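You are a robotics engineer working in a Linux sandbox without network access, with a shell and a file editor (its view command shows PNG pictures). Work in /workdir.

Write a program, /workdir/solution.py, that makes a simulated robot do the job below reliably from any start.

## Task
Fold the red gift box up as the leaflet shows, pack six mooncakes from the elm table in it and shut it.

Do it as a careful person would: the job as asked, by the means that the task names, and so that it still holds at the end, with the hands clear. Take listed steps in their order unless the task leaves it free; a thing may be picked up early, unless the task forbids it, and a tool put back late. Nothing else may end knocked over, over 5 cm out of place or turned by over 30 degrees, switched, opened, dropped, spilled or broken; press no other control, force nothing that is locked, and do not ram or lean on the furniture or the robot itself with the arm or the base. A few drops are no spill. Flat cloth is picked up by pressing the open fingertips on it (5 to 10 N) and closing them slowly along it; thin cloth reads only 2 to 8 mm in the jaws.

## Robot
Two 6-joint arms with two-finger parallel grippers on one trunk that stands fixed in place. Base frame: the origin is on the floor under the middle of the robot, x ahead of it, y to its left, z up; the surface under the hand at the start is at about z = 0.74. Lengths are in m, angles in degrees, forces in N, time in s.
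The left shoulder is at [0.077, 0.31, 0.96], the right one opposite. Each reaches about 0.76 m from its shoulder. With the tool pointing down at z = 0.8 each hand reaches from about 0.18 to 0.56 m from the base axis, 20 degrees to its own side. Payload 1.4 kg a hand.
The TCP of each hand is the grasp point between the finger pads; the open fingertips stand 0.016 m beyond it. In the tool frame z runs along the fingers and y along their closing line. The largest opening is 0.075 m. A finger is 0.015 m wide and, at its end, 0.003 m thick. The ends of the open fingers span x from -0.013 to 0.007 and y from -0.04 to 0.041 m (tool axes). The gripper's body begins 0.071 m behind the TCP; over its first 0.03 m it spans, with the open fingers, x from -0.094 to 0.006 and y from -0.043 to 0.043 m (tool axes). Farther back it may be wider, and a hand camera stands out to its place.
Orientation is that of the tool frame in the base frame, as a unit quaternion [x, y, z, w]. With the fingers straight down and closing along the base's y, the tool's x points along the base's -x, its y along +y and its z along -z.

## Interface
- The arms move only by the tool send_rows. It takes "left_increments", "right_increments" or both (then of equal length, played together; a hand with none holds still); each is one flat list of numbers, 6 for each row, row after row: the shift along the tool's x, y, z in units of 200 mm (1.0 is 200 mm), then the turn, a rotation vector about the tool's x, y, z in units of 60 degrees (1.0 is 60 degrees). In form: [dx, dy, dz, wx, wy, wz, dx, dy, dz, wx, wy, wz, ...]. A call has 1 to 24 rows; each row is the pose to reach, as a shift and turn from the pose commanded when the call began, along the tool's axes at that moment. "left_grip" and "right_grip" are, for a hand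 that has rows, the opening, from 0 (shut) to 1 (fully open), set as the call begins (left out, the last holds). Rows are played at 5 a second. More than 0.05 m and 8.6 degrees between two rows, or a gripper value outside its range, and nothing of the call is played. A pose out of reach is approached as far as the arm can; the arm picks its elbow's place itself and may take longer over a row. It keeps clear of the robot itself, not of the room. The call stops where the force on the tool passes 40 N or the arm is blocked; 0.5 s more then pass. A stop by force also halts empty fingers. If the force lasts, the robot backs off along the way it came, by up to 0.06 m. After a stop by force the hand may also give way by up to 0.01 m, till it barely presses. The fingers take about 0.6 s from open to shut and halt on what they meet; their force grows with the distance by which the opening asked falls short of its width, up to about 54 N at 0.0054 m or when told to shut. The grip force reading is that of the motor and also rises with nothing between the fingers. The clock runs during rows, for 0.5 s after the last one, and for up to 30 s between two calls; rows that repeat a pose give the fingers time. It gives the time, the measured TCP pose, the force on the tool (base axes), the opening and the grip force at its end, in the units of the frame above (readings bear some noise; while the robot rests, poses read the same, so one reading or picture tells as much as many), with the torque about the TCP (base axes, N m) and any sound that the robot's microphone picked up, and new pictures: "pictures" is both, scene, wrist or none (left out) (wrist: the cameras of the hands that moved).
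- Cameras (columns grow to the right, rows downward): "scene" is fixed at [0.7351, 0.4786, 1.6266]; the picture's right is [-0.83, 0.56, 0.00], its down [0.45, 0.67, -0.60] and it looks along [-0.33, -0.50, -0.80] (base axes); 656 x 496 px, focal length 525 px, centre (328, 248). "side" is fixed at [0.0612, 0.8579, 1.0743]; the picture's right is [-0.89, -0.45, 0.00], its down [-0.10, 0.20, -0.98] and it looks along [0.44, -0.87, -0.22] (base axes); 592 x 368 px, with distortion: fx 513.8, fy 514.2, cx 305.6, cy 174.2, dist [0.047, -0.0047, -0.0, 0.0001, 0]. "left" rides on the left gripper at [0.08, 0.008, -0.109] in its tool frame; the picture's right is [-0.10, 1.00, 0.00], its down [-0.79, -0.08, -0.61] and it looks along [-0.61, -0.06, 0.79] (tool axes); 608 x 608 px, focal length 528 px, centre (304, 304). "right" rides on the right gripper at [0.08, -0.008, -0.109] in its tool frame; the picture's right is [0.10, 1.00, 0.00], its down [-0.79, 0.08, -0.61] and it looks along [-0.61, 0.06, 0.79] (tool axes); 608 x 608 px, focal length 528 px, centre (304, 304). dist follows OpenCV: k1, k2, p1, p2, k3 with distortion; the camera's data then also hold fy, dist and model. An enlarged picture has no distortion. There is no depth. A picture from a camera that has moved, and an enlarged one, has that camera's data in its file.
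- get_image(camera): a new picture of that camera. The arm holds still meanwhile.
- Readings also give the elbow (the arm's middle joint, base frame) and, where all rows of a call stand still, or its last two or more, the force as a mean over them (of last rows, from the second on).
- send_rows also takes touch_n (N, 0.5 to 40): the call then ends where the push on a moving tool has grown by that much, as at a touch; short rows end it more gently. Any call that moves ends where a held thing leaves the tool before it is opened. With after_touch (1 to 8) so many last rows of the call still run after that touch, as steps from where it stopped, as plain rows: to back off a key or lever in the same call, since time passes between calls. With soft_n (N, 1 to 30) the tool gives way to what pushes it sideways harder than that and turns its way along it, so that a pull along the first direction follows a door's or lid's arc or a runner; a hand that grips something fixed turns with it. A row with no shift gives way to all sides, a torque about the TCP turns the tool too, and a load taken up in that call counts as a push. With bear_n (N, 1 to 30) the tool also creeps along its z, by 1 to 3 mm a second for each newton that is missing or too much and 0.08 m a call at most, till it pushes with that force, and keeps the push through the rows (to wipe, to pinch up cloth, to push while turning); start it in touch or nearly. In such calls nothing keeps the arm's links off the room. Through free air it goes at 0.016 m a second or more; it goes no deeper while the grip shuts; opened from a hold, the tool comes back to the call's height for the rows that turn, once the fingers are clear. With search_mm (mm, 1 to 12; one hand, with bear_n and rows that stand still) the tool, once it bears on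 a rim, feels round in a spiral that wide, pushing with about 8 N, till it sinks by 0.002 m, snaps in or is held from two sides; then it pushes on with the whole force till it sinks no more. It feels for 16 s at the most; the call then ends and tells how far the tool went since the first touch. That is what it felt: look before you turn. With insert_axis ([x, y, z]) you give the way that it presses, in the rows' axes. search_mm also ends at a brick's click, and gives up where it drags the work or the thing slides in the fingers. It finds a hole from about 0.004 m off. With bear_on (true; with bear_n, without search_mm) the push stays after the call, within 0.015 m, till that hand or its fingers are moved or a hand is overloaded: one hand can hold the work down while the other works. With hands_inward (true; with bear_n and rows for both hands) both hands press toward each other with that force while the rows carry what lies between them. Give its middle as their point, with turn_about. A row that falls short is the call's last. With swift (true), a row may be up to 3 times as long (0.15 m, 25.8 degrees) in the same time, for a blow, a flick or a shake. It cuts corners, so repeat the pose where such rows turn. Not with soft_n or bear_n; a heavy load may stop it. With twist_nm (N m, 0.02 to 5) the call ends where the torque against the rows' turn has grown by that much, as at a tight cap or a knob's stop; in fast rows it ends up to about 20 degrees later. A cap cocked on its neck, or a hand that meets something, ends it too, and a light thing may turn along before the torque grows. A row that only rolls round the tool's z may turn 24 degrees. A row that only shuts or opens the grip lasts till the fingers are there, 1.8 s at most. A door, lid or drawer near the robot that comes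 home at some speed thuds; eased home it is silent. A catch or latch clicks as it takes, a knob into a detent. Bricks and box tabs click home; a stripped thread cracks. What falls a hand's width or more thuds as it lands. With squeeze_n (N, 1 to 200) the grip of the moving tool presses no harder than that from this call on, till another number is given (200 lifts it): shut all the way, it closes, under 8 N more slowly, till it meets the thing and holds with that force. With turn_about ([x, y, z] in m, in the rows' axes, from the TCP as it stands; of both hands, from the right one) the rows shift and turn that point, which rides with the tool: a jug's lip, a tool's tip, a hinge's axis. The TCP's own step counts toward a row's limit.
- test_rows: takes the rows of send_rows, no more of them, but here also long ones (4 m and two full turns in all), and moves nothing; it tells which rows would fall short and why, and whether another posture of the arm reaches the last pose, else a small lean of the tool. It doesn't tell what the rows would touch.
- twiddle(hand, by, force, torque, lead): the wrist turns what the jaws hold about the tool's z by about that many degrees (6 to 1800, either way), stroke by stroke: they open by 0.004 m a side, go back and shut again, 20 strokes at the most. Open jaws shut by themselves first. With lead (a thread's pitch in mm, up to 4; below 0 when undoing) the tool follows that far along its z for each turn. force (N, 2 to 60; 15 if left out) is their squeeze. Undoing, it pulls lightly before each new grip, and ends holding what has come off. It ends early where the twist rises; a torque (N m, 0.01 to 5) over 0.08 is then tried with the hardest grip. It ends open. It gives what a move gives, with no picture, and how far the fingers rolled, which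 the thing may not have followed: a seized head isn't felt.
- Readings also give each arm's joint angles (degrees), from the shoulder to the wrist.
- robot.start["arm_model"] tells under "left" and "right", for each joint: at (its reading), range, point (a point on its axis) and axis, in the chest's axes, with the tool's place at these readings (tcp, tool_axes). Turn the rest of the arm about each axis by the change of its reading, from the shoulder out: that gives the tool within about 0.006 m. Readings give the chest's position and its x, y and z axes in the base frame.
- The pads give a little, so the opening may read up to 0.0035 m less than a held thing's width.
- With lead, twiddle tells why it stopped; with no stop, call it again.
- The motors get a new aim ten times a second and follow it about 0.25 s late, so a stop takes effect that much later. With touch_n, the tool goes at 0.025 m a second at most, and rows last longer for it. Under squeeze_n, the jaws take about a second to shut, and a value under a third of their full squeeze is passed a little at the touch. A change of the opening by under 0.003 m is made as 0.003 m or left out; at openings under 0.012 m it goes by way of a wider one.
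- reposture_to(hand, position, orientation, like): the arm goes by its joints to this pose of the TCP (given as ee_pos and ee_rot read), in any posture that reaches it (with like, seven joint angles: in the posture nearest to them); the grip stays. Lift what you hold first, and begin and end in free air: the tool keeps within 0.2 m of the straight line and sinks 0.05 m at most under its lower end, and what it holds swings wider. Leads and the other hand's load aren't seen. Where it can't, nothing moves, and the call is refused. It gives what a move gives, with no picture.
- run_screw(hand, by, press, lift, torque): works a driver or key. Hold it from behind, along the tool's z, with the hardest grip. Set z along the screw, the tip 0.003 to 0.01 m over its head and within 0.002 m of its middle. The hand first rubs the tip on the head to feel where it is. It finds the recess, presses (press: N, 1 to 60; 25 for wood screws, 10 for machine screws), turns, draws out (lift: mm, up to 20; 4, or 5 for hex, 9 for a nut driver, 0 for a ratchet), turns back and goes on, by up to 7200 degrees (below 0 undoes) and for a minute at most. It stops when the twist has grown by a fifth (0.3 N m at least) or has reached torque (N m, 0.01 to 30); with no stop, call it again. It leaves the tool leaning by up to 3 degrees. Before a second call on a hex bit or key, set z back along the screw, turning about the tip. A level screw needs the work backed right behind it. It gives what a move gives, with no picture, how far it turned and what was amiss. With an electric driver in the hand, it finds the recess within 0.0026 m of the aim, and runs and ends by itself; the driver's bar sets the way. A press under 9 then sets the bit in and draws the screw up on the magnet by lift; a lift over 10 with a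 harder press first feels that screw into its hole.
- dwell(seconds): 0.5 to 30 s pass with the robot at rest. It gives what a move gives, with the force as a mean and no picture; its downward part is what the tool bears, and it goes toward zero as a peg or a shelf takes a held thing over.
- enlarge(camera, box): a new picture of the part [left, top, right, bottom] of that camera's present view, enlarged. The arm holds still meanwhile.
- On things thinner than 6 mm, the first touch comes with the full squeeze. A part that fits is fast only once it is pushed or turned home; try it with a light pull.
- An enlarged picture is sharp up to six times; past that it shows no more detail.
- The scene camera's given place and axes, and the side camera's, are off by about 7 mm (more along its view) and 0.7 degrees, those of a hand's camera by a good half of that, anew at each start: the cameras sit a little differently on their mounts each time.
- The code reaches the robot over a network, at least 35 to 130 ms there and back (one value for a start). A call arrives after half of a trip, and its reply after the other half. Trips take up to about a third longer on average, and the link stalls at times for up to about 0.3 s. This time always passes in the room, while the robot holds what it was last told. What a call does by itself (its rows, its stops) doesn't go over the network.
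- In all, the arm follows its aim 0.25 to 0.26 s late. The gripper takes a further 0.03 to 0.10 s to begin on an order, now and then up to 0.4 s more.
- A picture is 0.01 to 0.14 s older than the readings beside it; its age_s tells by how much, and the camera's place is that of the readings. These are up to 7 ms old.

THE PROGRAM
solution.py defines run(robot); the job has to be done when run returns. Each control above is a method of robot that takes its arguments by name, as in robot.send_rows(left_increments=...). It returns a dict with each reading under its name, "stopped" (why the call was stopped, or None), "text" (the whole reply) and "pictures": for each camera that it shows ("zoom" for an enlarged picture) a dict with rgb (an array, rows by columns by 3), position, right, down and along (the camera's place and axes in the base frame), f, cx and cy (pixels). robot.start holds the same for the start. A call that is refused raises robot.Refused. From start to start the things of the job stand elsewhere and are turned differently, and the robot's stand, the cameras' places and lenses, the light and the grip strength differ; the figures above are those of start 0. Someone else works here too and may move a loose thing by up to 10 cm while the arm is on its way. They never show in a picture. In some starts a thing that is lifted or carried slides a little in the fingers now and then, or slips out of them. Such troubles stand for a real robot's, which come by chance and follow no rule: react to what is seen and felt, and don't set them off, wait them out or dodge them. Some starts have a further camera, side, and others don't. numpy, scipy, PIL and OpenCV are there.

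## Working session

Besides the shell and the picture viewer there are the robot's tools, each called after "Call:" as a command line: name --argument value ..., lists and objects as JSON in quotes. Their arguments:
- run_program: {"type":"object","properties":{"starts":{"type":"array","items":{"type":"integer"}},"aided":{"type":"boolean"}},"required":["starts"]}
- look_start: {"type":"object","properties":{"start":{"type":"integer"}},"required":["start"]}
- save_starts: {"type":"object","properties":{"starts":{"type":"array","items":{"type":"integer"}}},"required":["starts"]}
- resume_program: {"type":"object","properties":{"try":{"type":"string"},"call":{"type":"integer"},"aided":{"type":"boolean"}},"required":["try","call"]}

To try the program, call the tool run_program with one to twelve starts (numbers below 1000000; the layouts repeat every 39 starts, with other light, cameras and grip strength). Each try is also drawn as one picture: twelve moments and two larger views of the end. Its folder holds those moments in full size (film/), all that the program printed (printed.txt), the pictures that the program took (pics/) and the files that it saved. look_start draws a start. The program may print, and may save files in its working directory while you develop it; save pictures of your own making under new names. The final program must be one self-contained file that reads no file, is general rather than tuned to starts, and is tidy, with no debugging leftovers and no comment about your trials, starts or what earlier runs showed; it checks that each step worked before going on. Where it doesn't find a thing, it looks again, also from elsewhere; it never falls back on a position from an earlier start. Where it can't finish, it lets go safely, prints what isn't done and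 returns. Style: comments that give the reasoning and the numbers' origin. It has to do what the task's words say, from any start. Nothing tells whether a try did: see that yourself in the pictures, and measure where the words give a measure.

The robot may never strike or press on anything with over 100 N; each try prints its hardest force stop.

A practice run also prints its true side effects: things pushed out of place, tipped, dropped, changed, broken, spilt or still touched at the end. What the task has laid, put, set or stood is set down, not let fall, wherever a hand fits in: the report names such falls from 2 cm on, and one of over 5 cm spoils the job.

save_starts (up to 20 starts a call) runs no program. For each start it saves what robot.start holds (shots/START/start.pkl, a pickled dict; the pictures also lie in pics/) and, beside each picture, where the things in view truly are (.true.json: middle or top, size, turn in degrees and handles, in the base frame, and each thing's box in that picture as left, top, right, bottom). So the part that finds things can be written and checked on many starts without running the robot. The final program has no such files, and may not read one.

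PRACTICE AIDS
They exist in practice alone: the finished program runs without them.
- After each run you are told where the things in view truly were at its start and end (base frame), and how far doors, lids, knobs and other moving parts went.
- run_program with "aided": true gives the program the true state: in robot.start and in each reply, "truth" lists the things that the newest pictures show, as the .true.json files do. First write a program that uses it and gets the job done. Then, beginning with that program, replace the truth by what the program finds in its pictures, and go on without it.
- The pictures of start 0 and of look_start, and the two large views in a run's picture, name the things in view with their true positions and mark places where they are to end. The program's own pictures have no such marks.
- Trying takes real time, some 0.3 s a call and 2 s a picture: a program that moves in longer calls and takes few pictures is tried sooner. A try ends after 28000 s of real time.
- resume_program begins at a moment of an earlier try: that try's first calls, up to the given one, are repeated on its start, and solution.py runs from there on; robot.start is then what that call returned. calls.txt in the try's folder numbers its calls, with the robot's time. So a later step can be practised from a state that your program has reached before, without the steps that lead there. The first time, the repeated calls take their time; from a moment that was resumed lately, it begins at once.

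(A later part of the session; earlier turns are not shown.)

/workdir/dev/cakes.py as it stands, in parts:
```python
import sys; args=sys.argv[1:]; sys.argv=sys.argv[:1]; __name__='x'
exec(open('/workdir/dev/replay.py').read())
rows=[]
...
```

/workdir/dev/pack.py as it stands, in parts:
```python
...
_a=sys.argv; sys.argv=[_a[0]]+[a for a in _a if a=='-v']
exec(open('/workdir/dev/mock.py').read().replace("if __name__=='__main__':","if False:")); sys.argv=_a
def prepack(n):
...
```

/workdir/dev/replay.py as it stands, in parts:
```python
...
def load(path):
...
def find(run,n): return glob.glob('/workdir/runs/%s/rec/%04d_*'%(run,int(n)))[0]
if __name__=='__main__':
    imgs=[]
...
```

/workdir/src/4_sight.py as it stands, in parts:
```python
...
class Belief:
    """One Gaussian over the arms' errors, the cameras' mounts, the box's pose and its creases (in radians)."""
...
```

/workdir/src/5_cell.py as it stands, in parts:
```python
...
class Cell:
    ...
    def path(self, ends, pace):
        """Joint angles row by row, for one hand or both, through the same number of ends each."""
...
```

```bash
cd /workdir; sed -n '/total\[part:part + 1000\] +=/,/^# ----/p' src/4_sight.py | sed -n 2,110p; cat > /tmp/z1.py <<'EOF'
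import sys; _a=sys.argv; sys.argv=['x']
exec(open('/workdir/dev/replay.py').read().replace("if __name__=='__main__':","if False:"))
np.set_printoptions(precision=1)
for f in sorted(glob.glob('/workdir/runs/%s/rec/*'%_a[1]))[:int(_a[2])]:
    d=pickle.load(open(f,'rb')); b=Belief(); b.x,b.P=d['after']; sd=np.sqrt(np.diag(b.P)); s=_a[3]
    print(os.path.basename(f)[:11],np.degrees(b[s,'zero']),'sd',np.degrees(sd[b.part[s,'zero']]),'base',b[s,'base']*1000,'mount',b[s,'mount']*1000)
EOF
python3 /tmp/z1.py 100_start64 22 left | awk 'NR==1||NR%2==0' | cut -c1-200
```

```text
            return total

        return on_table(*hunt(score, guess, guess, [way, way, angle], count))

    def discover(self, views):
        """Find the flat blank, in whichever picture shows it best and however it is turned."""
        finds = []
        for view, yaw in itertools.product(views, (180, 240, 120, 0, 60, 300)):
            self.box = on_table(0.45, 0.0, yaw)
            self.box = self.seek_box([view], 0.2, 32, 3000)
            seen, due = (n.sum() for n in self.support([view], 0.006))
            finds.append((seen / (due + 40), self.box))
            if finds[-1][0] > 0.7:
                break
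        share, self.box = max(finds, key=lambda find: find[0])
        return share

    def seek_folds(self, views, group, trust):
        """The best angles for a group of creases.

        Seen from few places, a standing panel can have the outline of a flat one. So it takes some
        edge points' evidence to leave the expected angles, the more if nothing has touched them.
        """
        which = [CREASES.index(name) for name in group]
        pick = np.flatnonzero(CARRIES[which].any(0)[RIM_PANEL])[::2 if len(which) > 1 else 1]
        angles, cameras = np.degrees(self["folds"]), [self.camera(view)[0] for view in views]
        price = trust if max(map(self.doubt.get, group)) == self.TOUCHED else 20

        def score(tries, tolerance):
            shapes = np.tile(angles, (len(tries), 1))
            shapes[:, which] = tries
            motions, total = self.box @ fold(shapes), -price * np.minimum(length(tries - angles[which]) / 30, 1)
            for view, camera in zip(views, cameras):
                _, points, tangents, shown = card_edges(camera[:3, 3], motions, pick)
                value, weight = view.agreement(apply(inverse(camera), points), tangents @ camera[:3, :3],
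                                               tolerance * (0.5 if len(which) == 1 else 1))
                total += ((value - 0.4) * weight * shown).sum(1)
            return total

        limits = np.array(list(group.values()))
        best = hunt(score, angles[which], limits.mean(1), np.ptp(limits, axis=1) / 2, (40, 300, 700)[len(which) - 1])
        self.x[self.part["folds"][which]] = np.radians(best)

    def follow(self, views, trust):
        """Find the box and its creases again; gives the share of its edges that the pictures bear out."""
        best = None
        expected = self.x.copy(), self.P.copy()
        for way, angle, count in ((0.02, 8, 600), (0.13, 40, 8000)):
            self.x, self.P = (a.copy() for a in expected)
            self.box = self.seek_box(views, way, angle, count)
            for _ in range(2):
                for group in self.GROUPS:
                    seen, due = (n[[NAMES.index(name) for name in group]] for n in self.support(views))
                    if any(map(self.doubt.get, group)) and (np.any(seen < 0.75 * due - 1) or due.sum() < 8):
                        self.seek_folds(views, group, trust)
                before = self.x.copy()
                self.P = expected[1].copy()
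                self.loosen(0.02, 1)
                self.refine(views)
                if abs(self.x - before)[self.part["box"][:2]].max() < 0.002:
                    break
            seen, due = self.support(views)
            share = seen.sum() / (due.sum() + 10)
            if best is None or share > best[0]:
                best = share, self.x, self.P
            if share > 0.55:
                break
        share, self.x, self.P = best
        self.doubt = {name: min(doubt, self.LEFT_ALONE) for name, doubt in self.doubt.items()}
        return share

    def adjust(self, view, way):
        """Learn from one picture whose camera may be off by so much; gives edge points seen and due."""
        before = self.x.copy(), self.P.copy()
        self.refine([view], (0.008, 0.004, 0.003, 0.002), self.seek_box([view], way, way * 200, int(way * 50000)))
        seen, due = (n.sum() for n in self.support([view]))
        if seen < 0.5 * due:
            self.x, self.P = before
        return seen, due


# ------------------------------------------------------------------------------------------------
0020_calibr [ 0.3  0.  -0.   3.6  2.6  2.3] sd [0.5 0.4 0.4 0.4 0.3 0.4] base [ 2.6 -2.4  0.1  1.2  2.5 -0. ] mount [ 2.5 -4.1  1.8  3.4  0.3 -3.7]
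0022_glance [ 0.3  0.  -0.   3.6  2.6  2.3] sd [0.5 0.4 0.4 0.4 0.3 0.4] base [ 2.6 -2.4  0.2  1.2  2.5 -0. ] mount [ 2.5 -4.1  1.8  3.3  0.3 -3.7]
0047_look.p [ 0.4 -0.2  0.2  3.5  2.6  2.2] sd [0.5 0.4 0.4 0.4 0.3 0.4] base [ 2.1 -2.6  0.4  1.8  4.3 -0. ] mount [ 2.6 -4.   1.8  3.6 -0.3 -3.8]
0060_look.p [ 0.3 -0.3  0.3  3.5  2.5  2.2] sd [0.5 0.4 0.4 0.4 0.3 0.4] base [ 1.8 -3.1  0.4  1.7  4.8 -0. ] mount [ 2.6 -4.1  1.7  3.4 -0.4 -3.8]
0074_look.p [ 0.3 -0.4  0.3  3.6  2.5  2.2] sd [0.5 0.4 0.4 0.4 0.2 0.3] base [ 1.6 -3.6  0.1  1.4  4.6 -0. ] mount [ 2.6 -4.1  1.7  3.4 -0.4 -3.8]
0085_look.p [ 0.4 -0.3  0.2  3.6  2.5  2.3] sd [0.4 0.3 0.4 0.4 0.2 0.3] base [ 1.8 -3.8 -0.2  0.8  3.8 -0. ] mount [ 2.4 -4.1  1.7  3.3  0.7 -3.5]
0093_look.p [ 0.4 -0.3  0.2  3.6  2.5  2.2] sd [0.4 0.3 0.4 0.4 0.2 0.3] base [ 1.7 -4.1 -0.3  0.9  3.6 -0. ] mount [ 2.5 -4.1  1.7  3.1  0.6 -3.5]
0103_look.p [ 0.4 -0.3  0.2  3.6  2.5  2.2] sd [0.4 0.3 0.4 0.4 0.2 0.3] base [ 1.7 -4.4 -0.3  1.   3.2 -0. ] mount [ 2.5 -4.2  1.7  2.8  0.4 -3.5]
0113_look.p [ 0.4 -0.2  0.2  3.7  2.5  2.2] sd [0.4 0.3 0.4 0.4 0.2 0.3] base [ 1.7 -4.6 -0.3  1.   2.8 -0. ] mount [ 2.5 -4.2  1.7  2.5  0.5 -3.5]
0127_look.p [ 0.5 -0.1  0.1  3.8  2.5  2.3] sd [0.4 0.3 0.4 0.4 0.2 0.3] base [ 2.1 -4.6 -0.7  0.6  2.1 -0. ] mount [ 2.3 -4.2  1.7  2.3  1.5 -3.3]
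0143_look.p [ 0.6 -0.3  0.1  3.7  2.5  2.4] sd [0.4 0.3 0.4 0.4 0.2 0.3] base [ 1.9 -4.2 -0.6  1.2  2.3 -0. ] mount [ 2.4 -4.3  1.8  1.9  0.8 -3.2]
0154_look.p [ 0.5 -0.3  0.1  3.7  2.5  2.4] sd [0.4 0.3 0.4 0.4 0.2 0.3] base [ 2.  -4.2 -0.6  1.   2.1 -0. ] mount [ 2.5 -4.3  1.8  1.9  0.5 -3.2]
```

```bash
cd /workdir; wc -l src/*.py
```

```text
   189 src/1_math.py
   114 src/2_carton.py
    80 src/3_body.py
   614 src/4_sight.py
   544 src/5_cell.py
   987 src/6_steps.py
    93 src/7_main.py
  2621 total
```

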